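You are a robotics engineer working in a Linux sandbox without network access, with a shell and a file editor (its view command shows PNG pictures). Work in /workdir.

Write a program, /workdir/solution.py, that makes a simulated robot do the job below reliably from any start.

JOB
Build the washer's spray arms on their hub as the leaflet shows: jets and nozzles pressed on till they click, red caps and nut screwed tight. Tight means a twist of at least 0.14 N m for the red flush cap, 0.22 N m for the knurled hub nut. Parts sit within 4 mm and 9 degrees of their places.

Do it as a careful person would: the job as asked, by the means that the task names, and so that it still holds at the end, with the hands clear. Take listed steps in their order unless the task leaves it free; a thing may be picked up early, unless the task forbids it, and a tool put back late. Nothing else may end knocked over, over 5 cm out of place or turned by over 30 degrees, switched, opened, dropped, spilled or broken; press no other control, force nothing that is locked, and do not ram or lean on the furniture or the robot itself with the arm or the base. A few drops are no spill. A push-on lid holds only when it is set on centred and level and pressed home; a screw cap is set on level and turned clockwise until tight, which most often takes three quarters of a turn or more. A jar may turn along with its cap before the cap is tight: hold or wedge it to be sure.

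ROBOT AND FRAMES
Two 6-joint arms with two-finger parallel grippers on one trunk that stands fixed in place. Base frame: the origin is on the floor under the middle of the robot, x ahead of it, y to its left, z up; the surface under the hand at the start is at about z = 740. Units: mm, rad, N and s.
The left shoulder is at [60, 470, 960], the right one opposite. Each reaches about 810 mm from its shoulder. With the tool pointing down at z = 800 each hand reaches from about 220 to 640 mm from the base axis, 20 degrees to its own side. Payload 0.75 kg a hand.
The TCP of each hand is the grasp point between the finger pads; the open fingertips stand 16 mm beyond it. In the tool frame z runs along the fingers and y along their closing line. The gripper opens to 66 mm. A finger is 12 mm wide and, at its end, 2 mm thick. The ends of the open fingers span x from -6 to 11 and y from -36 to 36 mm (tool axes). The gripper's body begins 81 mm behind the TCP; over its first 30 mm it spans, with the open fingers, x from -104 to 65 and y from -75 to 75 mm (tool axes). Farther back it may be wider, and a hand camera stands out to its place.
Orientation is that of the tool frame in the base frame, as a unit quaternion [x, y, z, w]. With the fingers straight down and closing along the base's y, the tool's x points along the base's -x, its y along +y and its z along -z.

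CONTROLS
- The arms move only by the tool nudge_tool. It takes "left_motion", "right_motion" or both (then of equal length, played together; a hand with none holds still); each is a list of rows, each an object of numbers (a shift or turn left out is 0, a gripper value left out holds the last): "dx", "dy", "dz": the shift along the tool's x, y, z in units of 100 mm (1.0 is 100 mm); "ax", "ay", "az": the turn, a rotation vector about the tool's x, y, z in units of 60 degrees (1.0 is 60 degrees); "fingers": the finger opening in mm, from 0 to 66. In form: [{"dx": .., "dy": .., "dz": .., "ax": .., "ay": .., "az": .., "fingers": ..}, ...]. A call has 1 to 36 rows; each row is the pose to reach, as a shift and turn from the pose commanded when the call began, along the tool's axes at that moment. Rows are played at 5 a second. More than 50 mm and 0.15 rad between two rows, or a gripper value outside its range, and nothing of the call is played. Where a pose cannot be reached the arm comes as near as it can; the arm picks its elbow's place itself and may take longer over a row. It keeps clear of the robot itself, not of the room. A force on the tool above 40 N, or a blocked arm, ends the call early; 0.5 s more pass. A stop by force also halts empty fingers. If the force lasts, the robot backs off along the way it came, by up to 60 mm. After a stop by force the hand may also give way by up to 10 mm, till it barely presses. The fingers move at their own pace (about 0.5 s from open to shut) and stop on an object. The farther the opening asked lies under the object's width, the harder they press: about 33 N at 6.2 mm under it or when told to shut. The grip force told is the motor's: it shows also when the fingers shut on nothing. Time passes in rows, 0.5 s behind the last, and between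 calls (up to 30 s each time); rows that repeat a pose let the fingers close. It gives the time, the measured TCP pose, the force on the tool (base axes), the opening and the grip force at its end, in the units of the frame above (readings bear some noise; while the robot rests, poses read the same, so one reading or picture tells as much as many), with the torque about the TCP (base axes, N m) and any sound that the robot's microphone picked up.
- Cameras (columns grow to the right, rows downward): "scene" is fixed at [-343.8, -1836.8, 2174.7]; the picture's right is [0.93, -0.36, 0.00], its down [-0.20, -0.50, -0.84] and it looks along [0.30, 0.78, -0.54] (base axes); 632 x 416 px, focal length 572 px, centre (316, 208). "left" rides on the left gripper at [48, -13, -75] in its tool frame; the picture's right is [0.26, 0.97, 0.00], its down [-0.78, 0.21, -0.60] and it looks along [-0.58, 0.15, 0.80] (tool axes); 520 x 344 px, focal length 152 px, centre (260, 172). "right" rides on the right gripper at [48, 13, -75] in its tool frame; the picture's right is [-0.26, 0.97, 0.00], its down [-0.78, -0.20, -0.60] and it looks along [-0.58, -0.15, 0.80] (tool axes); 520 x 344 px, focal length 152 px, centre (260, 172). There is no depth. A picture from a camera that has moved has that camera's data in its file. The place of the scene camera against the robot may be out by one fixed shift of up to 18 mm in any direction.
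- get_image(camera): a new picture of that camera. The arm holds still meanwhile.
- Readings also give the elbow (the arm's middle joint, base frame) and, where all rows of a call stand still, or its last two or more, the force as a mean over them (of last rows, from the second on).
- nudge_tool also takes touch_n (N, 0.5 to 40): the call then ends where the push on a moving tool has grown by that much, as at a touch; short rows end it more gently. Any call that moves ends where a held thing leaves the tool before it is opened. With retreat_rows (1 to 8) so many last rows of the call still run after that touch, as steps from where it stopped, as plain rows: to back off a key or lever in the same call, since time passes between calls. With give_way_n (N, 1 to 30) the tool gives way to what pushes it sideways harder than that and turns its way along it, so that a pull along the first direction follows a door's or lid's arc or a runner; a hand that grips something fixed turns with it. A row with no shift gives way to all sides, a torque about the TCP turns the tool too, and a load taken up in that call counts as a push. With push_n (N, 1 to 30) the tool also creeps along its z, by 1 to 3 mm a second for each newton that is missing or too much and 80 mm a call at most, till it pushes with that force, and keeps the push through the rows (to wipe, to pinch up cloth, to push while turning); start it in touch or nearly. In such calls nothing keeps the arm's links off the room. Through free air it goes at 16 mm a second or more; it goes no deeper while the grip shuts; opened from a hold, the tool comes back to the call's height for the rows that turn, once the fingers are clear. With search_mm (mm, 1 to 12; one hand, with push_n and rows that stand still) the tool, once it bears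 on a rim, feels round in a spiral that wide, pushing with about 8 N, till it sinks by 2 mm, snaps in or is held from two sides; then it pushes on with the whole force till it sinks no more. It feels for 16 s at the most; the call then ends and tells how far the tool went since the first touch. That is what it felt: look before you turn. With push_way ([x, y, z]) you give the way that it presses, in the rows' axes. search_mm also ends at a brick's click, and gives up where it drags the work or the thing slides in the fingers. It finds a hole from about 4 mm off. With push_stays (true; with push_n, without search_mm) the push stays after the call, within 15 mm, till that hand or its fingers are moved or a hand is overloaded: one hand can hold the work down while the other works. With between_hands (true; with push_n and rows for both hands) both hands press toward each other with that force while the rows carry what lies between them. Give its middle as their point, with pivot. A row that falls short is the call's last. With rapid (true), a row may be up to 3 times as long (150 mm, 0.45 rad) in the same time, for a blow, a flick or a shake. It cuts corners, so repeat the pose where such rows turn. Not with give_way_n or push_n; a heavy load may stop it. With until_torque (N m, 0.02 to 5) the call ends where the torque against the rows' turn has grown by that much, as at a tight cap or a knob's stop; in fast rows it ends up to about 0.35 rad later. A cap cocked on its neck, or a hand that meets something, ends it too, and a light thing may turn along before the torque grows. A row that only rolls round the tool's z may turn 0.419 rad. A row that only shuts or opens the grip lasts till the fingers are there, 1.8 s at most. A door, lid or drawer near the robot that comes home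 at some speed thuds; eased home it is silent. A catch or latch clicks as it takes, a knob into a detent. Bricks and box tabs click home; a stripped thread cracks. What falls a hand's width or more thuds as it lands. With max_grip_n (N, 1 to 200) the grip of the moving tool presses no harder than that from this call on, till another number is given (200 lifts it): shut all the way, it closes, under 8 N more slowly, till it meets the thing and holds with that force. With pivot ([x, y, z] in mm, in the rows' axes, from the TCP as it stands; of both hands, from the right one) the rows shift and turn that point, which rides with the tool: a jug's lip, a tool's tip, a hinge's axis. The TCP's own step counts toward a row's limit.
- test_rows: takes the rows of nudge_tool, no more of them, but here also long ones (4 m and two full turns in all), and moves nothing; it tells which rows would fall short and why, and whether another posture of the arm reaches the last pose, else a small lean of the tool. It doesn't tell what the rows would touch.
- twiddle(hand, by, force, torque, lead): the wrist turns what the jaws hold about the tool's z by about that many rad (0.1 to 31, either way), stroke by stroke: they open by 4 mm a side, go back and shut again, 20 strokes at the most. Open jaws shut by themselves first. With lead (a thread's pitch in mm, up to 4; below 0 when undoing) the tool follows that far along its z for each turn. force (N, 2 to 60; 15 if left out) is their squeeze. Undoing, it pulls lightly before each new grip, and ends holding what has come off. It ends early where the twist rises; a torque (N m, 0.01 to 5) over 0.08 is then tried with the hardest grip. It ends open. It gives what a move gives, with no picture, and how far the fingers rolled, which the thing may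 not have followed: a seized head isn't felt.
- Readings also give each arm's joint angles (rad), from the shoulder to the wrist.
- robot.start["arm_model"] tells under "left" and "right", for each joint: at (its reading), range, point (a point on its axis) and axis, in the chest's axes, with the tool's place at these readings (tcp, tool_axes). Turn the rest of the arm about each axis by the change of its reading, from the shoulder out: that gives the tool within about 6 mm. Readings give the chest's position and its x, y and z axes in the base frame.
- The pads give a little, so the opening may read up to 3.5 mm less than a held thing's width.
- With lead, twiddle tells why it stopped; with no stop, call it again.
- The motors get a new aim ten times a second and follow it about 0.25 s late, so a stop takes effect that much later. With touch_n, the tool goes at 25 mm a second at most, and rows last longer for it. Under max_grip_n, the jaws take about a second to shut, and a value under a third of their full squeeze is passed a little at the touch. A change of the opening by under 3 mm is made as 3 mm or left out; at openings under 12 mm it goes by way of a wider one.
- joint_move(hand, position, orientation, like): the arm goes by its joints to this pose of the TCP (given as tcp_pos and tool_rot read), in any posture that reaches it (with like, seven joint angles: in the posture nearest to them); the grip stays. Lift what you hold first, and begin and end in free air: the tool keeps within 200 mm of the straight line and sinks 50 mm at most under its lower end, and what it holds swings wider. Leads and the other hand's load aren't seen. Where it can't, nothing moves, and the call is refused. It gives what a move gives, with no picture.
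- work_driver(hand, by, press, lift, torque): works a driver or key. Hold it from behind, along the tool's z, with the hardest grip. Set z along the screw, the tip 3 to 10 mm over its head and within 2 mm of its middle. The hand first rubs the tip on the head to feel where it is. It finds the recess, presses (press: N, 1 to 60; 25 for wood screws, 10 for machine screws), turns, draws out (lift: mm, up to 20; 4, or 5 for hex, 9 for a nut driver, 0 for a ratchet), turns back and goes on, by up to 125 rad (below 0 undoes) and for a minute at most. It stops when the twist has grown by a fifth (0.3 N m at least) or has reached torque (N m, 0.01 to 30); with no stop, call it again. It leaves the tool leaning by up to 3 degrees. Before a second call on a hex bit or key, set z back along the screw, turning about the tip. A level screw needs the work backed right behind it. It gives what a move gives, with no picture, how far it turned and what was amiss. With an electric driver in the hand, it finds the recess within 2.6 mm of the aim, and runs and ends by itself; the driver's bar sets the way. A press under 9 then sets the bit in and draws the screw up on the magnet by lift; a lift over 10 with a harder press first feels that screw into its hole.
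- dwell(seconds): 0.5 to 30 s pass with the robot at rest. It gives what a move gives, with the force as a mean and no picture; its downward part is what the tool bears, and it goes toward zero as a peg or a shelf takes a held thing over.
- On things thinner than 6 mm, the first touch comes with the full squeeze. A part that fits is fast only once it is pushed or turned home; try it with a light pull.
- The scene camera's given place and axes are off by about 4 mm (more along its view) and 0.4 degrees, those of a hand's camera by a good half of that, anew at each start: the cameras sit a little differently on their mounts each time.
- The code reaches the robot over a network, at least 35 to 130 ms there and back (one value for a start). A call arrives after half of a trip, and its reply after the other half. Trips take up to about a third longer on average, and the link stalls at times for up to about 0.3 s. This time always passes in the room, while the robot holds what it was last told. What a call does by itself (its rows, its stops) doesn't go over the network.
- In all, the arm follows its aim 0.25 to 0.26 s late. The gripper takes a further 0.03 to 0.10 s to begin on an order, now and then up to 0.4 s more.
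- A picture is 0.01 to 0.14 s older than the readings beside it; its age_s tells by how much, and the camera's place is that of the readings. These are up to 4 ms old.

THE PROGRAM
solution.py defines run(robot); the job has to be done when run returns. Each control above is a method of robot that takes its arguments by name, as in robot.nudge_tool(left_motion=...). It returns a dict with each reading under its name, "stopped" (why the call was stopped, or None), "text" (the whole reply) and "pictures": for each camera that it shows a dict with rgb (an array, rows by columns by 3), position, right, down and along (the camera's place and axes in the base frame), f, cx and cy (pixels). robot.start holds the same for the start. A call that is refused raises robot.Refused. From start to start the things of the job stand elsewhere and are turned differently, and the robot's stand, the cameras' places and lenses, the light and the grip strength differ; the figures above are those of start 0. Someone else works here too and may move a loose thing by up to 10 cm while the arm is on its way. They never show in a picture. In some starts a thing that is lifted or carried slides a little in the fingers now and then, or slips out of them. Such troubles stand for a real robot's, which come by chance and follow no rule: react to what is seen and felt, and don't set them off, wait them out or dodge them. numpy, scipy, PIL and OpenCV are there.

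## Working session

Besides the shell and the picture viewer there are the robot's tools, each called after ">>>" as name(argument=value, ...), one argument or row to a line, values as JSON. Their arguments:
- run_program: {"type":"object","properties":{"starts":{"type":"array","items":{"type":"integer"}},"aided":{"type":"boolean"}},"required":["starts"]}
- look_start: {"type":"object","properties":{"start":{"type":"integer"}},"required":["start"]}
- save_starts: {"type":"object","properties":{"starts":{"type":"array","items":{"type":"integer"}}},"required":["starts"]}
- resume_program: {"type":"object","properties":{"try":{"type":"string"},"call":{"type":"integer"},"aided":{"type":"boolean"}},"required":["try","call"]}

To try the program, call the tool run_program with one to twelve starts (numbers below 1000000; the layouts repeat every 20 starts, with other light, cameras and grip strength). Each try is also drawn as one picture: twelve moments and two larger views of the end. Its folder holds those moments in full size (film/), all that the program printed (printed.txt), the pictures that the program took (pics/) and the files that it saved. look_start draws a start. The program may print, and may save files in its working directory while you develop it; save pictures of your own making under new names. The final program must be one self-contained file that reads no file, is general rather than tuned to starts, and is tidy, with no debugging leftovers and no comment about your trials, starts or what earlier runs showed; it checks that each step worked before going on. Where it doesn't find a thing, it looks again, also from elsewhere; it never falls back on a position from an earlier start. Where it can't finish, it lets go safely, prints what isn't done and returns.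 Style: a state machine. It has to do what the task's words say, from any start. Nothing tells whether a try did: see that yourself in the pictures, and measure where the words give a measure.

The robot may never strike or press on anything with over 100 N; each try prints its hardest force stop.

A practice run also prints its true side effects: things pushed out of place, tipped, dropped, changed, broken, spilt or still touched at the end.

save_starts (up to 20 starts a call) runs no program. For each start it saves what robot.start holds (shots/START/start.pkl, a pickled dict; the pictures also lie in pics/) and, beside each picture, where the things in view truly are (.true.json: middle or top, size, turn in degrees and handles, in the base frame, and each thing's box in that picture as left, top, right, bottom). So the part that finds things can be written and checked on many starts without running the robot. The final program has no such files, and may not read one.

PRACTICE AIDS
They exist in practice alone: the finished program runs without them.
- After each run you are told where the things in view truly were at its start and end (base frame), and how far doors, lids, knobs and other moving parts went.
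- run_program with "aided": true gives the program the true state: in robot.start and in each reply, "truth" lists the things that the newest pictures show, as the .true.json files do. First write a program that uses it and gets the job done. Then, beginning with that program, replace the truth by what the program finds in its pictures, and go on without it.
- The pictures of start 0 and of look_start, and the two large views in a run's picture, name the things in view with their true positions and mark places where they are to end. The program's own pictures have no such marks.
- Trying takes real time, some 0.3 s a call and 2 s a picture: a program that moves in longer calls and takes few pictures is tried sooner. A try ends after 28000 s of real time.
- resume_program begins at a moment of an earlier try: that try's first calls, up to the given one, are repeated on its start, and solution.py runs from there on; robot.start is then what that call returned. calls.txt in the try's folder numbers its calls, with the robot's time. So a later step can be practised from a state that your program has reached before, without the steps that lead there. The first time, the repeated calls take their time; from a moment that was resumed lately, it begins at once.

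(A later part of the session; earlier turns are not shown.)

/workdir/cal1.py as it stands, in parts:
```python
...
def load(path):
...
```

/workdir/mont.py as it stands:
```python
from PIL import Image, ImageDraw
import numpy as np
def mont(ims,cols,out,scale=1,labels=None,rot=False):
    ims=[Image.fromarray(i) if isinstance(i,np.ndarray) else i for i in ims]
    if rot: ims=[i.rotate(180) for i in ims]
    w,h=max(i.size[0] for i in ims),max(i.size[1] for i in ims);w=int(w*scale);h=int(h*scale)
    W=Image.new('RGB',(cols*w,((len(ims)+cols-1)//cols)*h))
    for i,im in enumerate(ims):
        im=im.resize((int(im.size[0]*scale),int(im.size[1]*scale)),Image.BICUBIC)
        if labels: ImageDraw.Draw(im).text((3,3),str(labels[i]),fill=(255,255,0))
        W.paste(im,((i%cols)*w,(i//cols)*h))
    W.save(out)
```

View /workdir/start0/pics/000_scene.png

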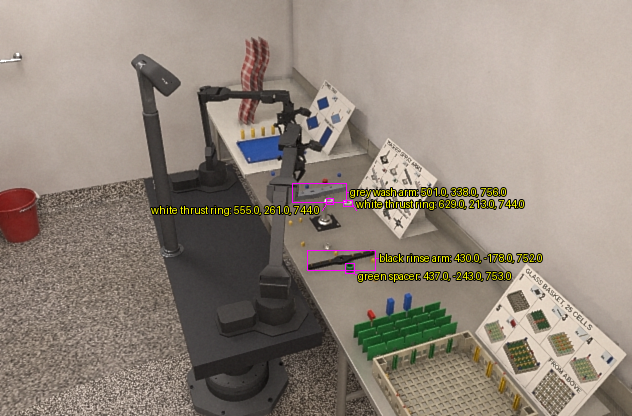

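```bash
cd /workdir && cat lay.py; python lay.py | head -150; cat e4.py; ls runs runs/007_start0 runs/007_start0/film; cat shots/0/pics/*scene*.true.json | head -c 2500
```

```text
import json,glob
for s in range(20):
    d={}
    for c in ['scene','left','right']:
        for t in json.load(open(f'shots/{s}/pics/000_{c}.true.json'))['things']:
            d[(t['name'],tuple(t['centre']))]=t
    out={}
    for (n,c),t in d.items():
        out.setdefault(n,[]).append((int(c[0]),int(c[1]))+((int(t['yaw']),) if 'arm' in n else ())+(('T',t['tilt']) if t['tilt'] else ()))
    print(s,' '.join(f"{n.split()[-1] if 'arm' not in n else n.split()[1]}:{v}" for n,v in out.items()).replace(', ',','))
0 wash:[(501,338,1)] rinse:[(430,-178,0)] spacer:[(437,-243)] ring:[(555,261),(629,213)] jet:[(385,593),(502,415),(695,466),(390,462)] cap:[(331,469),(604,432)] nozzle:[(425,-129),(321,-24),(548,-225),(323,143),(372,148)]
1 wash:[(437,307,-1)] rinse:[(460,-231,-14)] spacer:[(306,-10)] ring:[(601,-19),(269,162)] jet:[(522,157),(365,196),(360,399),(302,429)] cap:[(603,376),(406,506)] nozzle:[(285,-174),(405,-342),(290,-429),(437,146)] nut:[(307,94)]
2 wash:[(462,221,5)] rinse:[(443,-259,-14)] spacer:[(385,142)] ring:[(464,398),(616,135)] jet:[(474,-172),(389,362),(436,298),(411,55)] cap:[(528,77),(547,345)] nozzle:[(311,-390),(361,-37),(355,-100),(386,-154)] nut:[(365,-365)]
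3 wash:[(531,257,-6)] rinse:[(456,-233,178)] spacer:[(400,-137)] ring:[(659,-65),(448,141)] jet:[(611,113),(541,112),(552,54),(412,371)] cap:[(609,40),(322,263)] nozzle:[(455,-289),(449,-334),(641,-405),(331,-397),(526,-166)]
4 wash:[(470,245,0)] rinse:[(480,-429,-40)] spacer:[(478,-155)] ring:[(358,-108),(277,149)] jet:[(367,19),(423,184),(473,476),(359,-45)] cap:[(371,402),(628,359)] nozzle:[(514,-233),(624,71),(372,-239),(553,-264),(636,-210)]
5 wash:[(490,195,0)] rinse:[(466,-279,-1)] spacer:[(573,-32)] ring:[(362,-36),(409,343)] jet:[(375,76),(331,307),(304,61)] cap:[(360,29),(587,297)] nozzle:[(654,-52),(514,-388),(557,-137),(332,-341),(614,-396),(341,-155)]
6 wash:[(520,195,0)] rinse:[(454,-433,74)] spacer:[(540,95)] ring:[(634,-93),(376,58)] jet:[(425,348),(550,257),(435,105),(482,299)] cap:[(418,272),(587,341)] nozzle:[(428,-94),(408,-171),(497,-242),(561,-209)] nut:[(485,-185)]
7 wash:[(458,342,0)] rinse:[(613,-238,99)] spacer:[(501,-7)] ring:[(564,194),(595,124)] jet:[(463,486),(382,103),(368,285),(417,409)] cap:[(510,483),(630,417)] nozzle:[(292,194),(341,-81),(395,-114),(399,-30)] nut:[(526,-166)]
8 wash:[(557,400,-5)] rinse:[(603,-274,1)] spacer:[(543,83)] ring:[(595,0),(332,-15)] jet:[(342,41),(598,174),(291,102),(427,296)] cap:[(458,75),(508,145)] nozzle:[(455,-202),(312,-368),(328,-231)] nut:[(398,-188)]
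9 wash:[(470,245,0)] rinse:[(479,-257,2)] spacer:[(537,-165)] ring:[(401,338),(532,134)] jet:[(368,44),(581,-63),(585,-21)] cap:[(534,336),(612,55)] nozzle:[(453,-122),(339,-110),(301,-47),(476,91),(534,-328)] nut:[(326,-385)]
10 wash:[(449,92,2)] rinse:[(587,-626,-20)] spacer:[(587,28)] ring:[(540,-75),(585,-149)] jet:[(632,-245),(676,98),(575,208),(463,203)] cap:[(307,190),(415,183)] nozzle:[(424,-348),(459,-419),(329,-325),(518,-313),(384,-342)]
11 wash:[(500,247,3)] rinse:[(453,-256,8)] spacer:[(314,39)] ring:[(350,318),(504,113)] jet:[(569,180),(609,127)] cap:[(320,422),(543,339)] nozzle:[(484,-141),(424,-388),(437,-189),(726,-232)] nut:[(381,-103)]
12 wash:[(453,224,-8)] rinse:[(470,-290,0)] spacer:[(646,-103)] ring:[(455,-222),(314,-22)] jet:[(423,62),(289,99),(574,145),(372,-36)] cap:[(494,78),(440,373)] nozzle:[(391,-363),(501,-133),(422,-420),(559,-75),(299,-137)]
13 wash:[(449,150,-2)] rinse:[(393,-351,-92)] spacer:[(562,-214)] ring:[(283,58),(359,-105)] jet:[(495,55),(588,229),(541,271),(448,64)] cap:[(552,355),(389,384)] nozzle:[(306,-409),(509,-276),(531,-321)] nut:[(584,-48)]
14 wash:[(485,249,-1)] rinse:[(487,-233,10)] spacer:[(575,-1)] ring:[(418,177),(601,-137)] jet:[(381,350),(537,134),(570,320)] cap:[(335,47),(621,337)] nozzle:[(298,-323),(489,-363),(531,-87)] nut:[(371,-89)]
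15 wash:[(520,245,0)] rinse:[(360,-339,-84)] spacer:[(507,-337)] ring:[(433,63),(432,336)] jet:[(693,438),(515,184),(531,331),(363,156)] cap:[(472,440),(536,100)] nozzle:[(388,-154),(400,-41),(623,-79),(515,-228),(515,-178)]
16 wash:[(512,200,1)] rinse:[(444,-225,-7)] spacer:[(467,-339)] ring:[(441,118),(343,290)] jet:[(640,427),(585,92),(621,272),(350,105)] cap:[(290,418),(431,284)] nozzle:[(312,-80),(301,29),(287,-396)] nut:[(483,-421)]
17 wash:[(506,331,8)] rinse:[(431,-178,1)] spacer:[(369,23)] ring:[(601,12),(489,-105)] jet:[(443,461),(406,212),(541,164),(587,182)] cap:[(497,244),(316,487)] nozzle:[(672,-247),(529,-54),(440,-294),(504,-373),(431,-401)]
18 wash:[(548,318,-1)] rinse:[(580,-216,13)] spacer:[(387,-46)] ring:[(711,229),(368,75)] jet:[(653,125),(367,418),(741,454),(545,379)] cap:[(388,233),(450,479)] nozzle:[(478,-52),(347,-254),(459,-119)] nut:[(454,201)]
19 wash:[(447,299,0)] rinse:[(470,-167,-8)] spacer:[(466,160)] ring:[(556,-37),(590,117)] jet:[(435,513),(289,367),(451,381)] cap:[(319,240),(275,454)] nozzle:[(334,-298),(272,-52),(268,-242),(352,-83),(548,-249),(344,-47)]
def run(robot):
    L=Arm(robot,'left'); R=Arm(robot,'right')
    pics={}
    def shot(A,name,p,Rt):
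        try:
            A.go([A.cp[0],A.cp[1],max(A.cp[2],930)]); A.go([p[0],p[1],930],Rt); A.go(p,Rt,hold=2); pics[name]=A.pic()
        except AssertionError as e: print(name,e)
    d=np.radians
    R.go([300,-350,1050],tool(0,0))
    shot(L,'h1',[450,150,860],tool(d(-90),d(50)))
    shot(L,'h2',[450,160,810],tool(d(-90),d(45)))
    shot(L,'h3',[410,110,860],tool(d(0),d(40)))
    shot(L,'h4',[410,110,815],tool(d(0),d(40)))
    shot(L,'h5',[430,140,850],tool(d(-45),d(35)))
    shot(L,'jet',[690,466,768],tool(d(0),d(45)))
    shot(L,'cap',[600,432,772],tool(d(0),d(40)))
    shot(L,'ring',[625,213,770],tool(d(0),d(40)))
    shot(L,'arm1',[520,345,800],tool(d(-70),d(40)))
    shot(L,'arm2',[620,345,800],tool(d(-70),d(40)))
    L.go([L.cp[0],L.cp[1],930]); L.go([350,420,1050],tool(0,0))
    shot(R,'noz',[545,-228,770],tool(d(40),d(42)))
    shot(R,'nut',[410,-72,775],tool(d(60),d(42)))
    shot(R,'spa',[437,-246,790],tool(d(70),d(42)))
    shot(R,'rin',[500,-185,790],tool(d(80),d(42)))
    R.go([R.cp[0],R.cp[1],930])
    for A in (L,R):
        A.go([400,A.side*300,1000],tool(0,d(0)))
        for f in (66,50,35,20,0):
            A.go(f=f,hold=4); pics['f%d_%d'%(A.side,f)]=A.pic()
    pickle.dump(pics,open('pics.pkl','wb'))
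runs:
002_start1
003_start0
004_start0
005_start0
006_start0
006_start15
006_start9
007_start0

runs/007_start0:
calls.txt
film
film.png
pics
pics.pkl
printed.txt
solution.py

runs/007_start0/film:
00_0s.png
01_12s.png
02_17s.png
03_30s.png
04_43s.png
05_49s.png
06_61s.png
07_66s.png
08_78s.png
09_90s.png
10_96s.png
11_102s.png
{"time_s": 0.0, "things": [{"name": "grey wash arm", "centre": [501.0, 338.0, 756.0], "size": [344.0, 52.0, 33.0], "yaw": 1.0, "tilt": 0, "foot_top_z": [740.0, 773.0], "box": [292, 183, 346, 202]}, {"name": "black rinse arm", "centre": [430.0, -178.0, 752.0], "size": [292.0, 42.0, 24.0], "yaw": 0.0, "tilt": 0, "foot_top_z": [740.0, 764.0], "box": [307, 250, 375, 270]}, {"name": "green spacer", "centre": [437.0, -243.0, 753.0], "size": [34.0, 34.0, 26.0], "yaw": -52.0, "tilt": 0, "foot_top_z": [740.0, 766.0], "box": [345, 263, 354, 273]}, {"name": "white thrust ring", "centre": [555.0, 261.0, 744.0], "size": [40.0, 40.0, 9.0], "yaw": 20.0, "tilt": 0, "foot_top_z": [740.0, 749.0], "box": [326, 198, 333, 204]}, {"name": "white thrust ring", "centre": [629.0, 213.0, 744.0], "size": [40.0, 40.0, 9.0], "yaw": 131.0, "tilt": 0, "foot_top_z": [740.0, 749.0], "box": [343, 200, 352, 206]}, {"name": "blue jet", "centre": [385.0, 593.0, 749.0], "size": [19.0, 19.0, 18.0], "yaw": 18.0, "tilt": 0, "foot_top_z": [740.0, 758.0]}, {"name": "blue jet", "centre": [502.0, 415.0, 749.0], "size": [19.0, 19.0, 18.0], "yaw": 17.0, "tilt": 0, "foot_top_z": [740.0, 758.0]}, {"name": "blue jet", "centre": [695.0, 466.0, 749.0], "size": [19.0, 19.0, 18.0], "yaw": -66.0, "tilt": 0, "foot_top_z": [740.0, 758.0]}, {"name": "blue jet", "centre": [390.0, 462.0, 749.0], "size": [19.0, 19.0, 18.0], "yaw": -26.0, "tilt": 0, "foot_top_z": [740.0, 758.0]}, {"name": "red flush cap", "centre":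 [331.0, 469.0, 748.0], "size": [28.0, 28.0, 16.0], "yaw": -65.0, "tilt": 0, "foot_top_z": [740.0, 756.0]}, {"name": "red flush cap", "centre": [604.0, 432.0, 748.0], "size": [28.0, 28.0, 16.0], "yaw": -29.0, "tilt": 0, "foot_top_z": [740.0, 756.0]}, {"name": "yellow nozzle", "centre": [425.0, -129.0, 748.0], "size": [16.0, 16.0, 17.0], "yaw": 18.0, "tilt": 0, "foot_top_z": [740.0, 757.0]}, {"name": "yellow nozzle", "centre": [321.0, -24.0, 748.0], "size": [16.0, 16.0, 17.0], "yaw": 177.0, "tilt": 0, "foot_top_z": [740.0, 757.0]}, {"name": "yellow nozzle", "centre": [548.0, -225.0, 748.0], "size": [16.0, 16.0, 17.0], "yaw": -10.0, "tilt": 0, "foot_top_z": [740.0, 757.0]}, {"name": "yellow nozzle", "centre": [323.0, 143.0, 748.0], "size": [16.0, 16.0, 17.0], "yaw": 46.0, "tilt": 0, "foot_top_z": [740.0, 757.0]}, {"name": "yellow nozzle", "centre": [372.0, 148.0, 748.0], "size": [16.0, 16.0, 17.0], "yaw": -154.0, "tilt": 0, "foot_top_z": [740.0, 757.0]}]}
```

```bash
cd /workdir && python -c "
from mont import *; import pickle
P=pickle.load(open('runs/007_start0/pics.pkl','rb'))
ks=['h1','h2','h4','jet','ring','arm1','noz','nut','rin']
mont([P[k]['rgb'] for k in ks if k in P],3,'v/a.png',1.2,labels=[k for k in ks if k in P])
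print(P.keys())
"; ls v | head -50
```

```text
dict_keys(['h1', 'h2', 'h3', 'h4', 'h5', 'jet', 'cap', 'ring', 'arm1', 'arm2', 'noz', 'nut', 'spa', 'rin', 'f1_66', 'f1_50', 'f1_35', 'f1_20', 'f1_0', 'f-1_66', 'f-1_50', 'f-1_35', 'f-1_20', 'f-1_0'])
a.png
b.png
ba0.pkl
ba15.pkl
ba9.pkl
c.png
cal0.pkl
cal0b.pkl
cal15.pkl
cal15b.pkl
cal9.pkl
cal9b.pkl
mounts.pkl
```

View /workdir/v/a.png

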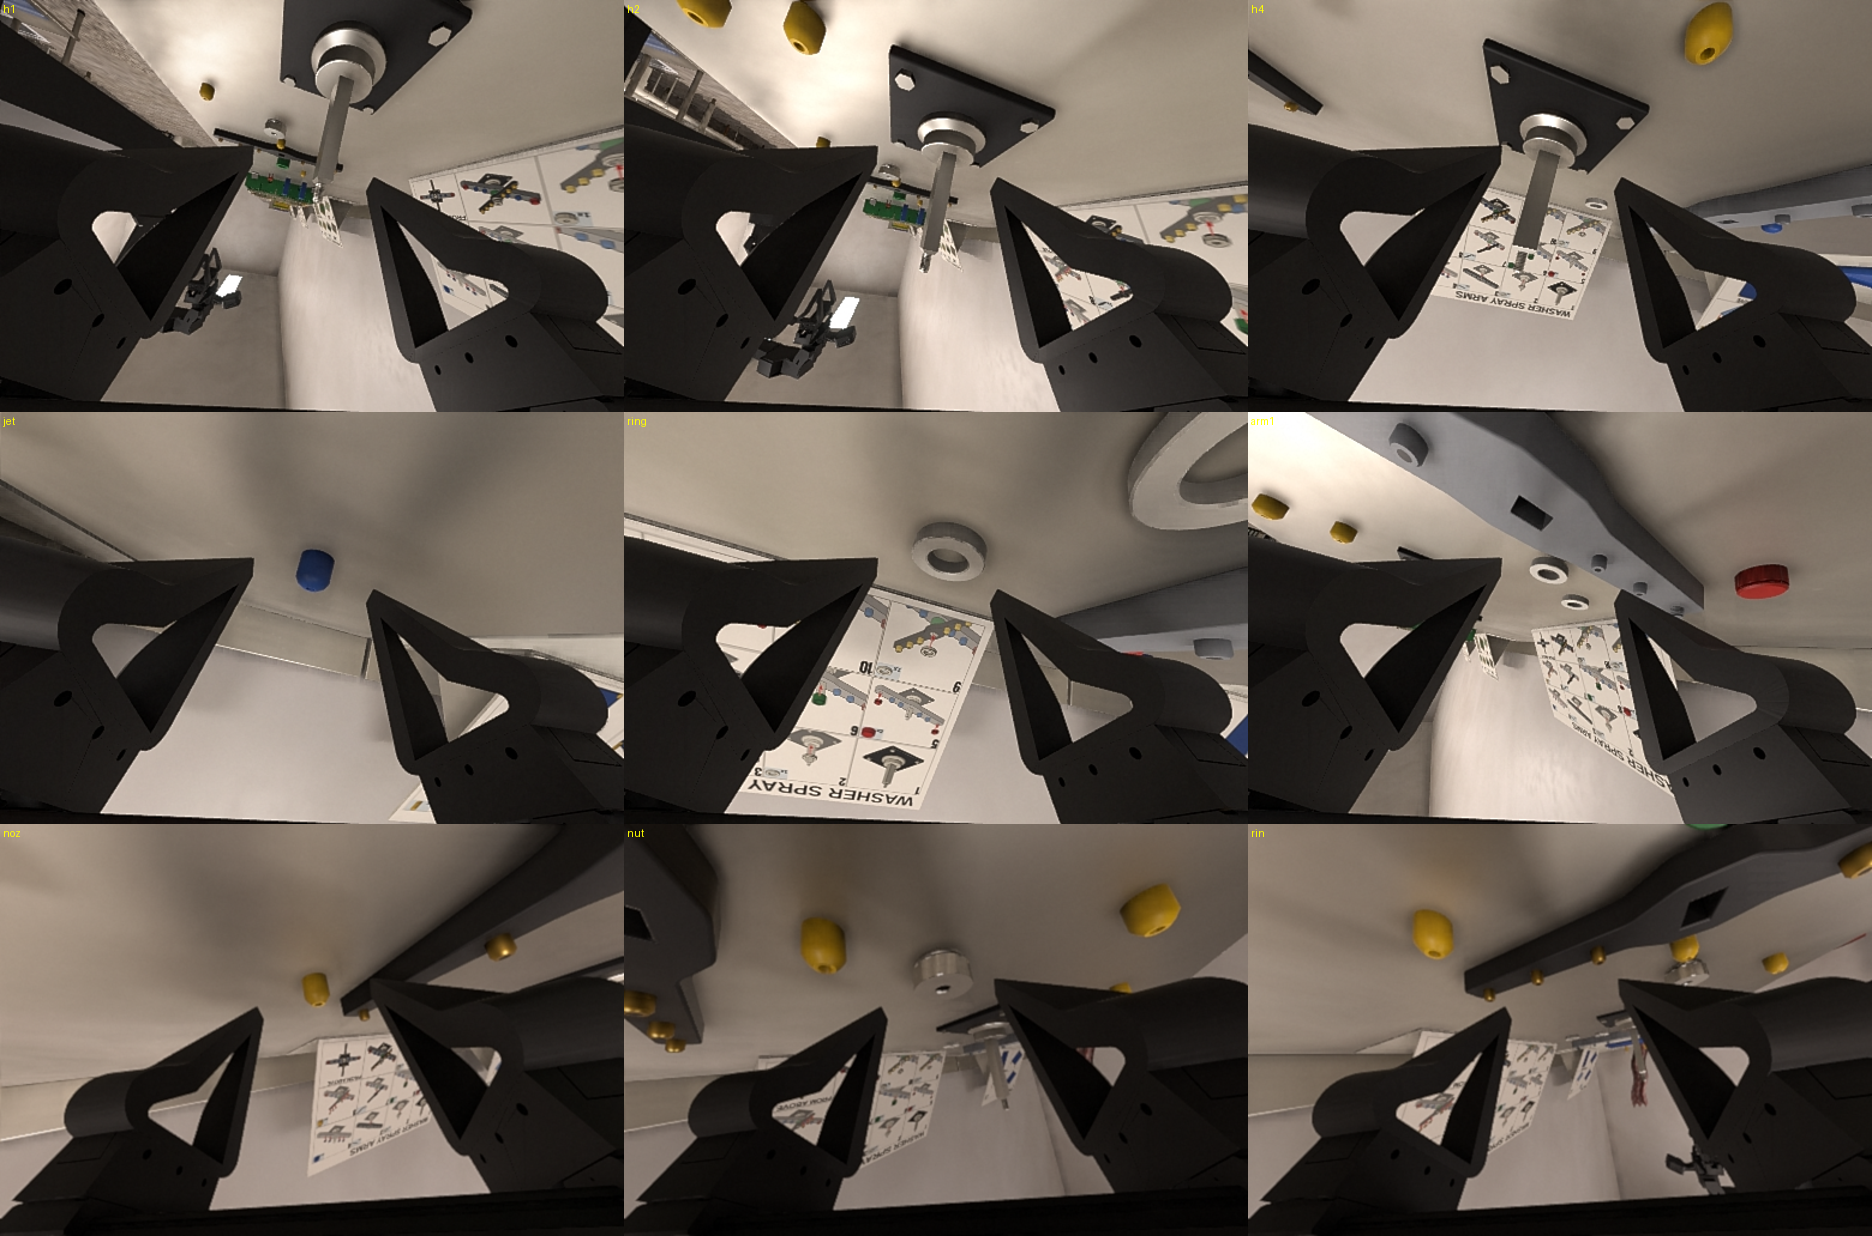

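```bash
mkdir -p /workdir/src && cd /workdir && cat > src/a_kin.py <<'EOF'
import math

import cv2
import numpy as np
from scipy.spatial.transform import Rotation

TABLE = 740.0
UP = np.array([0.0, 0.0, 1.0])
rad = math.radians


# ---------------------------------------------------------------- arm model

UPPER_ARM = np.array([59.55, 0.0, 300.0])
FOREARM = 300.0
WRIST_TO_TCP = 199.8


def rot_x(a):
    c, s = math.cos(a), math.sin(a)
    return np.array([[1, 0, 0], [0, c, -s], [0, s, c]])


def rot_y(a):
    c, s = math.cos(a), math.sin(a)
    return np.array([[c, 0, s], [0, 1, 0], [-s, 0, c]])


def rot_z(a):
    c, s = math.cos(a), math.sin(a)
    return np.array([[c, -s, 0], [s, c, 0], [0, 0, 1]])


def from_rotvec(v):
    return cv2.Rodrigues(np.asarray(v, float))[0]


def to_rotvec(R):
    return Rotation.from_matrix(R).as_rotvec()


def wrap(angle, period=2 * math.pi):
    return (angle + period / 2) % period - period / 2


def norm(v):
    return float(np.linalg.norm(v))


def tool_axes(yaw, tilt):
    """Fingers down, then swung up by tilt toward the heading yaw; the jaws close level."""
    return rot_z(yaw) @ rot_y(math.pi - tilt)


def yaw_tilt(R):
    yaw = math.atan2(-R[0, 1], R[1, 1])
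    return yaw, math.atan2(R[0, 2] * math.cos(yaw) + R[1, 2] * math.sin(yaw), -R[2, 2])


def shoulder(side):
    return np.array([60.0, 470.0 * side, 960.0])


def chain(side, q):
    """The TCP's pose, and each joint's axis with a point on it."""
    R0 = rot_z(-side * q[0])
    R1 = R0 @ rot_y(q[1])
    R2 = R1 @ rot_y(q[2])
    R3 = R2 @ rot_z(-side * q[3])
    R = R3 @ rot_y(q[4]) @ rot_z(-side * q[5])
    base = shoulder(side)
    elbow = base + R1 @ UPPER_ARM
    wrist = elbow + R2[:, 2] * FOREARM
    axes = np.array([-side * UP, R0[:, 1], R0[:, 1], -side * R2[:, 2], R3[:, 1], -side * R[:, 2]])
    return wrist + R[:, 2] * WRIST_TO_TCP, R, axes, np.array([base, base, elbow, wrist, wrist, wrist])


def forward(side, q):
    return chain(side, q)[:2]


def inverse(side, p, R):
    """The joint angles of a pose with the elbow up, or None where it is out of reach."""
    w = p - R[:, 2] * WRIST_TO_TCP - shoulder(side)
    upper, bend = norm(UPPER_ARM), math.atan2(UPPER_ARM[0], UPPER_ARM[2])
    c = (w @ w - upper ** 2 - FOREARM ** 2) / (2 * upper * FOREARM)
    if abs(c) > 1:
        return None
    e, heading = math.acos(c), math.atan2(w[1], w[0])
    q1 = (math.atan2(math.hypot(w[0], w[1]), w[2]) - bend
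          - math.atan2(FOREARM * math.sin(e), upper + FOREARM * math.cos(e)))
    M = (rot_z(heading) @ rot_y(q1 + e + bend)).T @ R
    return np.array([-side * heading, q1, e + bend, -side * math.atan2(M[1, 2], M[0, 2]),
                     math.acos(min(1.0, max(-1.0, M[2, 2]))), -side * math.atan2(M[2, 1], -M[2, 0])])


def jacobian(side, q, point=None):
    """Rows 0-2: mm that a point of the tool moves per rad; rows 3-5: the tool's turn."""
    p, _, axes, points = chain(side, q)
    return np.vstack([np.cross(axes, (p if point is None else point) - points).T, axes.T])


def gravity_torque(side, q):
    _, R, axes, points = chain(side, q)
    torque = np.zeros(6)
    for last, kg, centre in ((1, 0.8, (points[1] + points[2]) / 2), (2, 0.8, (points[2] + points[3]) / 2),
                             (5, 1.0, points[3] + 80 * R[:, 2])):
        arm = (centre - points[:last + 1]) / 1000
        torque[:last + 1] += 9.81 * kg * (axes[:last + 1, 1] * arm[:, 0] - axes[:last + 1, 0] * arm[:, 1])
    return torque


def fit_angles(side, q, p, R, lever):
    """Sharpens the coarse joint readings by a finer reading of the tool's pose."""
    p0, R0 = forward(side, q)
    J = jacobian(side, q) * np.array([1, 1, 1, lever, lever, lever])[:, None]
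    miss = np.r_[p - p0, to_rotvec(R @ R0.T) * lever]
    return q + np.linalg.solve(J.T @ J + 60.0 ** 2 * np.eye(6), J.T @ miss)
EOF
cat > src/x_hand.py <<'EOF'

import pickle, time
np.set_printoptions(precision=2, suppress=True, linewidth=170)
SAG = np.array([0, 2.3, 1.8, 25, 20, 0]) * 1e-3
BAND = np.array([4, 10, 8, 3, 3, 3]) * 1e-3
KP = np.array([43, 265, 227, 78, 37, 10.4])
CAL0 = {1: dict(off=np.radians([-0.31,0.16,-0.1,0.87,-0.95,1.96]), comp=np.array([0,-0.58,-0.53,-2,0.47,0])*1e-3, shift=np.array([-4.78,0.84,-1.57])),
        -1: dict(off=np.radians([-0.45,0.23,-0.09,1.45,-2.0,-1.54]), comp=np.array([0,-0.1,-0.29,-3.97,1,0])*1e-3, shift=np.array([-7.17,-0.45,1.3]))}
LOG = []; PICS = {}
def save():
    pickle.dump((LOG, PICS), open('log.pkl', 'wb'))
class Hand:
    def __init__(s, robot, name):
        s.r = robot; s.name = name; s.side = 1 if name == 'left' else -1; s.cal = CAL0[s.side]
        s.way = np.zeros(6); s.bias = np.zeros(6); s.read(robot.start); s.guess(); s.goal = s.pose()
    def guess(s):
        s.cmd = s.q - SAG * gravity_torque(s.side, s.q); s.bias[:] = 0
    def read(s, rep):
        s.rep = rep; n = s.name
        q = np.array(rep[n + '_joint angles'], float)[[0, 1, 3, 4, 5, 6]]
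        s.q = fit_angles(s.side, q, np.array(rep[n + '_tcp_pos']), Rotation.from_quat(rep[n + '_tool_rot']).as_matrix(), 100)
        s.F = np.array(rep[n + '_force']); s.T = np.array(rep[n + '_wrist_torque']); s.open = rep[n + '_opening']; s.grip = rep[n + '_finger_force']
    def pose(s, q=None):
        q = s.q if q is None else q
        p, R = forward(s.side, q + s.cal['off'] + s.cal['comp'] * gravity_torque(s.side, q))
        return p + s.cal['shift'], R
    def angles(s, p, R):
        q = inverse(s.side, p - s.cal['shift'], R)
        assert q is not None and q[2] > 0.36, ('reach', p, q)
        return q - s.cal['off'] - s.cal['comp'] * gravity_torque(s.side, q)
    def rec(s, tag):
        LOG.append(dict(tag=tag, side=s.side, cmd=s.cmd.copy(), q=s.q, F=s.F, T=s.T, t=s.rep['time_s'], open=s.open, grip=s.grip, text=s.rep['text'], stopped=s.rep['stopped'], pose=s.pose(), goal=s.goal, truth=s.rep.get('truth')))
    def send(s, cmds, f=None, tag='', **kw):
        p0, R0 = forward(s.side, s.cmd); rows = []
        for q in cmds:
            p, R = forward(s.side, q)
            row = dict(zip(('dx', 'dy', 'dz', 'ax', 'ay', 'az'), map(float, np.r_[R0.T @ (p - p0) / 100, to_rotvec(R0.T @ R) / (math.pi / 3)])))
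            if f is not None: row['fingers'] = float(f)
            rows.append(row)
        rep = s.r.nudge_tool(**{s.name + '_motion': rows}, **kw); s.read(rep); s.cmd = cmds[-1]; s.rec(tag)
        if rep['stopped']: print('STOP', tag, rep['stopped'])
        return rep
    def follow(s, poses, f=None, hold=0, learn=True, force=None, tag='', **kw):
        cmds = []; last = s.q
        for i, (p, R) in enumerate(poses):
            q = s.angles(p, R); d = q - last; go = abs(d) > 0.0012
            s.way = np.where(go, np.sign(d), s.way); last = np.where(go, q, last)
            c = q - SAG * gravity_torque(s.side, q) + s.way * BAND + s.bias
            if force is not None: c = c + jacobian(s.side, q)[:3].T @ force[i] / 1000 / KP
            cmds.append(c)
        cmds += [cmds[-1]] * hold; s.goal = poses[-1]
        for i in range(0, len(cmds), 36): rep = s.send(cmds[i:i + 36], f, tag, **kw)
        if learn and not rep['stopped']: s.bias += 0.6 * (q - s.q)
        return rep
    def line(s, p=None, R=None, step=30, **kw):
        p0, R0 = s.goal; p = p0 if p is None else np.array(p, float); R = R0 if R is None else R
        v = to_rotvec(R0.T @ R); n = max(1, math.ceil(max(norm(p - p0) / step, norm(v) / 0.1)))
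        return s.follow([(p0 + (p - p0) * i / n, R0 @ from_rotvec(v * i / n)) for i in range(1, n + 1)], **kw)
    def polar(s, p, R):
        w = p - R[:, 2] * WRIST_TO_TCP - shoulder(s.side); yaw, tilt = yaw_tilt(R); a = math.atan2(w[1], w[0])
        return np.array([a, math.hypot(w[0], w[1]), w[2], wrap(yaw - a), tilt])
    def unpolar(s, c):
        R = tool_axes(c[0] + c[3], c[4]); r = min(c[1], math.sqrt(590 ** 2 - c[2] ** 2))
        return shoulder(s.side) + [r * math.cos(c[0]), r * math.sin(c[0]), c[2]] + R[:, 2] * WRIST_TO_TCP, R
    def travel(s, p, R, z=925, **kw):
        p = np.array(p, float); p0, R0 = s.goal
        way = [s.polar(*x) for x in ((p0, R0), (np.r_[p0[:2], max(z, p0[2])], R0), (np.r_[p[:2], max(z, p[2])], R), (p, R))]
        poses = []
        for a, b in zip(way, way[1:]):
            d = abs(b - a); n = math.ceil(max(norm([d[0] * 750, d[1], d[2]]) / 25, (d[0] + d[3] + d[4]) / 0.08, 1e-9))
            poses += [s.unpolar(a + (b - a) * i / n) for i in range(1, n + 1)]
        return s.follow(poses + [(p, R)], **kw)
    def miss(s):
        p, R = s.pose(); return p - s.goal[0], np.degrees(to_rotvec(R @ s.goal[1].T))
    def settle(s, tol=1.0, n=4):
        for i in range(n):
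            if norm(s.miss()[0]) < tol: break
            s.follow([s.goal], hold=1, tag='settle')
        return i
    def fingers(s, f, hold=3, **kw):
        return s.send([s.cmd] * hold, f, 'fingers', **kw)
    def sync(s):
        p, R = forward(s.side, s.cmd)
        s.read(s.r.joint_move(hand=s.name, position=list(map(float, p)), orientation=list(map(float, Rotation.from_matrix(R).as_quat())))); s.rec('sync')
    def dwell(s, t):
        s.read(s.r.dwell(seconds=t)); s.rec('dwell')
    def pic(s, key, cam=None):
        rep = s.r.get_image(camera=cam or s.name); p = rep['pictures'][cam or s.name]
        p.update(q=s.q.copy(), side=s.side, open=s.open, pose=s.pose(), truth=rep.get('truth')); PICS[key] = p
        return p
    def azimuth(s, p):
        return math.atan2(p[1] - 470 * s.side, p[0] - 60)
def run(robot):
    try: main(robot)
    finally: save()
EOF
cat > src/e5.py <<'EOF'
def main(robot):
    L=Hand(robot,'left'); R=Hand(robot,'right')
    print(robot.start['arm_model']['left'])
    R.travel([300,-350,1050],tool_axes(0,0)); L.sync(); R.sync()
    # the right hand as seen by the left camera
    L.travel([380,130,1100],tool_axes(rad(-90),rad(45)),z=1000)
    for i,(yaw,tilt) in enumerate(((0,0),(90,0),(0,45))):
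        R.travel([380,-60,1020],tool_axes(rad(yaw),rad(tilt)),z=1000,hold=2); L.dwell(0.5); p=L.pic('g%d'%i); p['other']=R.pose()
    R.travel([300,-350,1050],tool_axes(0,0))
    # press on the table with shut fingers
    for j,(xy,tilt,dy) in enumerate((((640,330),40,0),((330,330),20,40))):
        P=np.r_[xy,790.]; Rt=tool_axes(L.azimuth(P)+rad(dy),rad(tilt))
        L.travel(P,Rt,f=0,hold=1); print('arrive',*L.miss()); print(L.settle(),*L.miss())
        P[2]=758; L.line(P,step=8,hold=1); print('down',*L.miss(),L.F)
        for F in (2,5,10,15,20,25,15,5):
            L.follow([L.goal],force=[np.array([0,0,-F])],hold=3,learn=False,tag='press'); print(F,*L.miss(),L.F,L.T)
        L.follow([L.goal],hold=1,learn=False)
        P[2]=770; L.line(P,step=8,hold=1); P[2]=760; L.line(P,step=8,hold=1); print('hover',*L.miss(),L.F)
        rep=L.send([L.cmd]*25,push_n=15,push_way=list(map(float,Rt.T@[0,0,-1])),tag='push'); print('push',*L.miss(),L.F,L.T); print(rep['text'][:700])
        L.send([L.cmd]*3,tag='after'); print('after',*L.miss(),L.F,L.T)
        P[2]=830; L.line(P,step=20,hold=1,learn=False); print('up',*L.miss(),L.F); L.sync(); print('sync',*L.miss())
        P[2]=780; L.line(P,step=20,hold=1); P[2]=735; rep=L.line(P,step=5,touch_n=3,learn=False,tag='touch'); print('touch',*L.miss(),L.F); print(rep['text'][:300])
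        P[2]=830; L.line(P,step=20,hold=1,learn=False); print('up',*L.miss(),L.F); L.sync(); print('sync',*L.miss())
EOF
cat src/a_kin.py src/x_hand.py src/e5.py > solution.py
```

```text
(no output)
```

>>> run_program(
  starts=[0],
  aided=true,
)

```text
start 0: the program crashed; ended at 69 s after 32 calls; force stops 1, the hardest at 43 N; side effects: none; picture: runs/008_start0/film.png
truly, at the start (base frame, mm): grey wash arm middle [501.0, 338.0, 756.0], turned 1.0 degrees; black rinse arm middle [430.0, -178.0, 752.0], turned 0.0 degrees; green spacer middle [437.0, -243.0, 753.0], turned -52.0 degrees; white thrust ring middle [555.0, 261.0, 744.0], turned 20.0 degrees; white thrust ring middle [629.0, 213.0, 744.0], turned 131.0 degrees; blue jet middle [385.0, 593.0, 749.0], turned 18.0 degrees; blue jet middle [502.0, 415.0, 749.0], turned 17.0 degrees; blue jet middle [695.0, 466.0, 749.0], turned -66.0 degrees; blue jet middle [390.0, 462.0, 749.0], turned -26.0 degrees; red flush cap middle [331.0, 469.0, 748.0], turned -65.0 degrees; red flush cap middle [604.0, 432.0, 748.0], turned -29.0 degrees; yellow nozzle middle [425.0, -129.0, 748.0], turned 18.0 degrees; yellow nozzle middle [321.0, -24.0, 748.0], turned 177.0 degrees; yellow nozzle middle [548.0, -225.0, 748.0], turned -10.0 degrees; yellow nozzle middle [323.0, 143.0, 748.0], turned 46.0 degrees; yellow nozzle middle [372.0, 148.0, 748.0], turned -154.0 degrees
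truly, at the end (base frame, mm): grey wash arm middle [512.0, 336.0, 756.0], turned 0.0 degrees; black rinse arm middle [430.0, -178.0, 752.0], turned 0.0 degrees; green spacer middle [437.0, -243.0, 753.0], turned -52.0 degrees; white thrust ring middle [629.0, 213.0, 744.0], turned 131.0 degrees; yellow nozzle middle [425.0, -129.0, 748.0], turned 18.0 degrees; yellow nozzle middle [321.0, -24.0, 748.0], turned 177.0 degrees; yellow nozzle middle [548.0, -225.0, 748.0], turned -10.0 degrees; yellow nozzle middle [323.0, 143.0, 748.0], turned 46.0 degrees; yellow nozzle middle [372.0, 148.0, 748.0], turned -154.0 degrees; yellow nozzle middle [504.0, -333.0, 748.0], turned -88.0 degrees; knurled hub nut middle [412.0, -69.0, 748.0], turned 130.0 degrees; leaflet middle [812.0, 85.0, 873.0], turned -89.0 degrees; red clip middle [400.0, -515.0, 752.0], turned -90.0 degrees; blue stacking post middle [470.0, -520.0, 775.0], turned -90.0 degrees; green divider middle [465.0, -586.0, 776.0], turned 0.0 degrees; blue stacking post middle [540.0, -520.0, 775.0], turned -90.0 degrees
alse, False, False], 'tcp': [371.6, 327.1, 101.8], 'tool_axes': [[-0.9999, 0.0018, 0.0166], [0.0019, 1.0, 0.0099], [-0.0166, 0.0099, -0.9998]]}
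arrive [2.09 2.96 1.41] [ 0.58 -0.28  0.13]
3 [ 0.6   0.72 -0.37] [ 0.24 -0.32  0.11]
down [12.08 -3.25 24.87] [-1.14 -3.02  0.15] [-9.1  1.5 15.6]
2 [12.1  -3.32 24.87] [-0.56 -3.24 -0.24] [ 3.2 -1.3 22.1] [-0.02  0.07  0.  ]
5 [12.09 -3.28 24.86] [-0.75 -3.13 -0.06] [-0.4 -0.6 24.4] [-0.04 -0.39 -0.03]
10 [12.01 -3.16 24.85] [-0.71 -3.08  0.04] [ 0.3 -0.5 27.6] [-0.19 -0.55  0.  ]
15 [11.81 -3.   24.83] [-0.51 -2.61 -0.03] [ 3.4 -1.8 31.4] [-0.2  -0.54 -0.01]
20 [11.63 -2.74 24.83] [-0.47 -2.57 -0.  ] [ 6.5 -1.2 34.8] [-0.23 -0.58 -0.04]
STOP press stopped in row 3 (left hand): the force on the tool passed its limit at 43 N (the readings are from after the stop); the commanded pose is now the measured one
25 [11.3  -3.49 25.32] [-0.51 -2.38  0.1 ] [-2.1  0.2  1.2] [-0.01  0.05 -0.04]
15 [17.89 -6.04 35.4 ] [-1.33 -4.93 -0.1 ] [ 0.8 -1.3 -3.5] [-0.01  0.05  0.03]
5 [28.4  -7.53 60.25] [-2.15 -8.98  0.04] [ 2.5 -0.4 -3.5] [0.06 0.13 0.03]
Traceback (most recent call last):
  File "solution.py", line 212, in run
    try: main(robot)
         ~~~~^^^^^^^
  File "solution.py", line 231, in main
    P[2]=770; L.line(P,step=8,hold=1); P[2]=760; L.line(P,step=8,hold=1); print('hover',*L.miss(),L.F)
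                                                 ~~~~~~^^^^^^^^^^^^^^^^^
  File "solution.py", line 176, in line
    return s.follow([(p0 + (p - p0) * i / n, R0 @ from_rotvec(v * i / n)) for i in range(1, n + 1)], **kw)
           ~~~~~~~~^^^^^^^^^^^^^^^^^^^^^^^^^^^^^^^^^^^^^^^^^^^^^^^^^^^^^^^^^^^^^^^^^^^^^^^^^^^^^^^^^^^^^^^
  File "solution.py", line 170, in follow
    for i in range(0, len(cmds), 36): rep = s.send(cmds[i:i + 36], f, tag, **kw)
                                            ~~~~~~^^^^^^^^^^^^^^^^^^^^^^^^^^^^^^
  File "solution.py", line 158, in send
    rep = s.r.nudge_tool(**{s.name + '_motion': rows}, **kw); s.read(rep); s.cmd = cmds[-1]; s.rec(tag)
Refused: row 1 steps farther than a row can; nothing moved
```

```bash
cd /workdir && cat > dv.py <<'EOF'
import sys,pickle,glob
exec(open('/workdir/src/a_kin.py').read())
from mont import mont
np.set_printoptions(precision=2, suppress=True, linewidth=170)
def last(n=None,s=None):
    d=sorted(glob.glob('/workdir/runs/%s_start%s'%('%03d'%n if n else '*','*' if s is None else s)))[-1]; return d
def load(n=None,s=None): return pickle.load(open(last(n,s)+'/log.pkl','rb'))
EOF
python -c "
from dv import *
LOG,P=load()
mont([P[k]['rgb'][::-1,::-1][60:300,130:390] for k in ('g0','g1','g2')],3,'v/a.png',2.5)
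"; head -c 1800 runs/008_start0/printed.txt
```

```text
{'at': [0.43127, -0.04259, 0.0, 1.616, -0.00175, 1.58825, 0.42848], 'range': [[-3.05433, 3.05433], [-1.81514, 1.22173], [0.0, 0.0], [0.03491, 3.10669], [-3.05433, 3.05433], [-1.8326, 2.19911], [-3.05433, 3.05433]], 'point': [[60.0, 470.0, -48.0], [60.0, 470.0, 0.0], [60.0, 470.0, 0.0], [102.4, 450.5, 302.3], [284.1, 366.9, 301.8], [375.0, 325.1, 301.5], [373.1, 326.1, 196.8]], 'axis': [[0.0, 0.0, -1.0], [0.418, 0.9085, 0.0], [0.0, 0.0, 0.0], [0.418, 0.9085, 0.0], [-0.9085, 0.418, 0.0025], [0.418, 0.9085, 0.0017], [0.0174, -0.0099, 0.9998]], 'slides': [False, False, False, False, False, False, False], 'tcp': [371.6, 327.1, 101.8], 'tool_axes': [[-0.9999, 0.0018, 0.0166], [0.0019, 1.0, 0.0099], [-0.0166, 0.0099, -0.9998]]}
arrive [2.09 2.96 1.41] [ 0.58 -0.28  0.13]
3 [ 0.6   0.72 -0.37] [ 0.24 -0.32  0.11]
down [12.08 -3.25 24.87] [-1.14 -3.02  0.15] [-9.1  1.5 15.6]
2 [12.1  -3.32 24.87] [-0.56 -3.24 -0.24] [ 3.2 -1.3 22.1] [-0.02  0.07  0.  ]
5 [12.09 -3.28 24.86] [-0.75 -3.13 -0.06] [-0.4 -0.6 24.4] [-0.04 -0.39 -0.03]
10 [12.01 -3.16 24.85] [-0.71 -3.08  0.04] [ 0.3 -0.5 27.6] [-0.19 -0.55  0.  ]
15 [11.81 -3.   24.83] [-0.51 -2.61 -0.03] [ 3.4 -1.8 31.4] [-0.2  -0.54 -0.01]
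20 [11.63 -2.74 24.83] [-0.47 -2.57 -0.  ] [ 6.5 -1.2 34.8] [-0.23 -0.58 -0.04]
STOP press stopped in row 3 (left hand): the force on the tool passed its limit at 43 N (the readings are from after the stop); the commanded pose is now the measured one
25 [11.3  -3.49 25.32] [-0.51 -2.38  0.1 ] [-2.1  0.2  1.2] [-0.01  0.05 -0.04]
15 [17.89 -6.04 35.4 ] [-1.33 -4.93 -0.1 ] [ 0.8 -1.3 -3.5] [-0.01  0.05  0.03]
5 [28.4  -7.53 60.25] [-2.15 -8.98  0.04] [ 2.5 -0.4 -3.5] [0.06 0.13 0.03]
Traceback (most recent call last):
```

View /workdir/v/a.png

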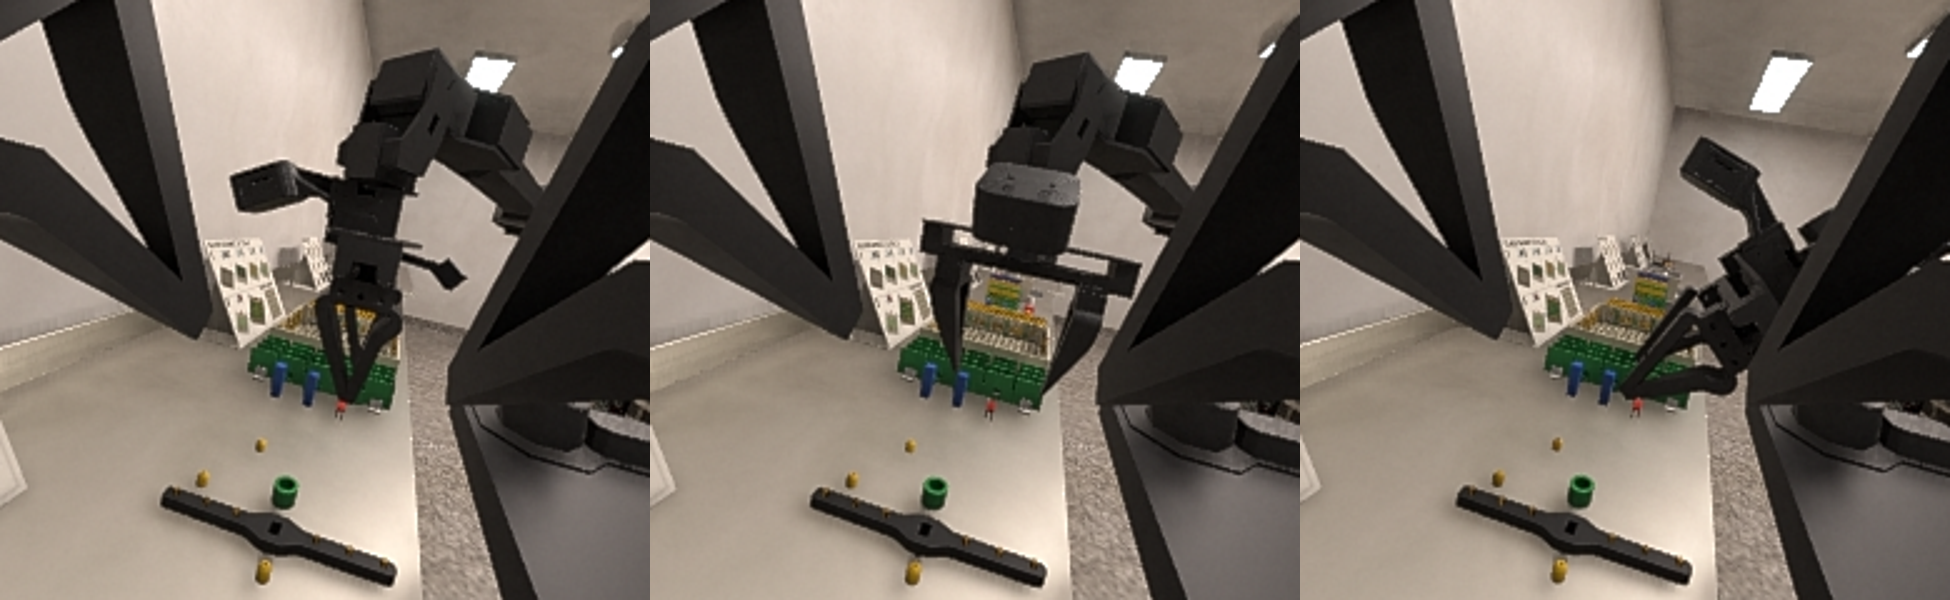

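```bash
cd /workdir && cat >> dv.py <<'EOF'
MOUNT0={1:np.array([-1.48,-0.44,-1.66]),-1:np.array([4.35,0.28,-4.46])}
def mount(side):
    al=np.array([-.578,.1535*side,.8015]); ri=np.array([.257*side,.9665,0]); ri/=np.linalg.norm(ri); al-=ri*(al@ri); al/=np.linalg.norm(al)
    return np.array([48.2,-12.1*side,-74.6]),np.array([ri,np.cross(al,ri),al]).T
def campose0(p):
    a,R=p['pose']; m,C=mount(p['side']); return a+R@(m+MOUNT0[p['side']]),R@C
def prj(pos,C,P,f=152.4):
    d=(P-pos)@C; return d[...,:2]/d[...,2:]*f+[260,172]
def orth(rgb,pos,C,o,ex,ey,nx,ny,res,grid=10):
    a=np.arange(-nx,nx+1e-6,res); b=np.arange(ny,-ny-1e-6,-res); A,B=np.meshgrid(a,b)
    X=np.array(o)+A[...,None]*np.array(ex)+B[...,None]*np.array(ey); uv=prj(pos,C,X)-0.5
    im=cv2.remap(rgb,uv[...,0].astype('f4'),uv[...,1].astype('f4'),cv2.INTER_CUBIC)
    if grid:
        for g in np.arange(-400,401,grid):
            for h in np.arange(-400,401,grid):
                if abs(g)<=nx and abs(h)<=ny: cv2.circle(im,(int(round((g+nx)/res)),int(round((ny-h)/res))),2 if g%50==0 and h%50==0 else 1,(255,0,0) if g%50==0 and h%50==0 else (0,255,255),-1)
    return im
EOF
python -c "
from dv import *
LOG,P=load()
ims=[]
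for k,ax in (('g0',0),('g1',1)):
    p=P[k]; a,R=p['other']; g=(255*(p['rgb']/255.)**.6).astype('u1')
    ims.append(orth(g,*campose0(p),a-R[:,2]*100,R[:,ax],-R[:,2],130,130,0.3))
mont(ims,2,'v/a.png')
"
```

```text
(no output)
```

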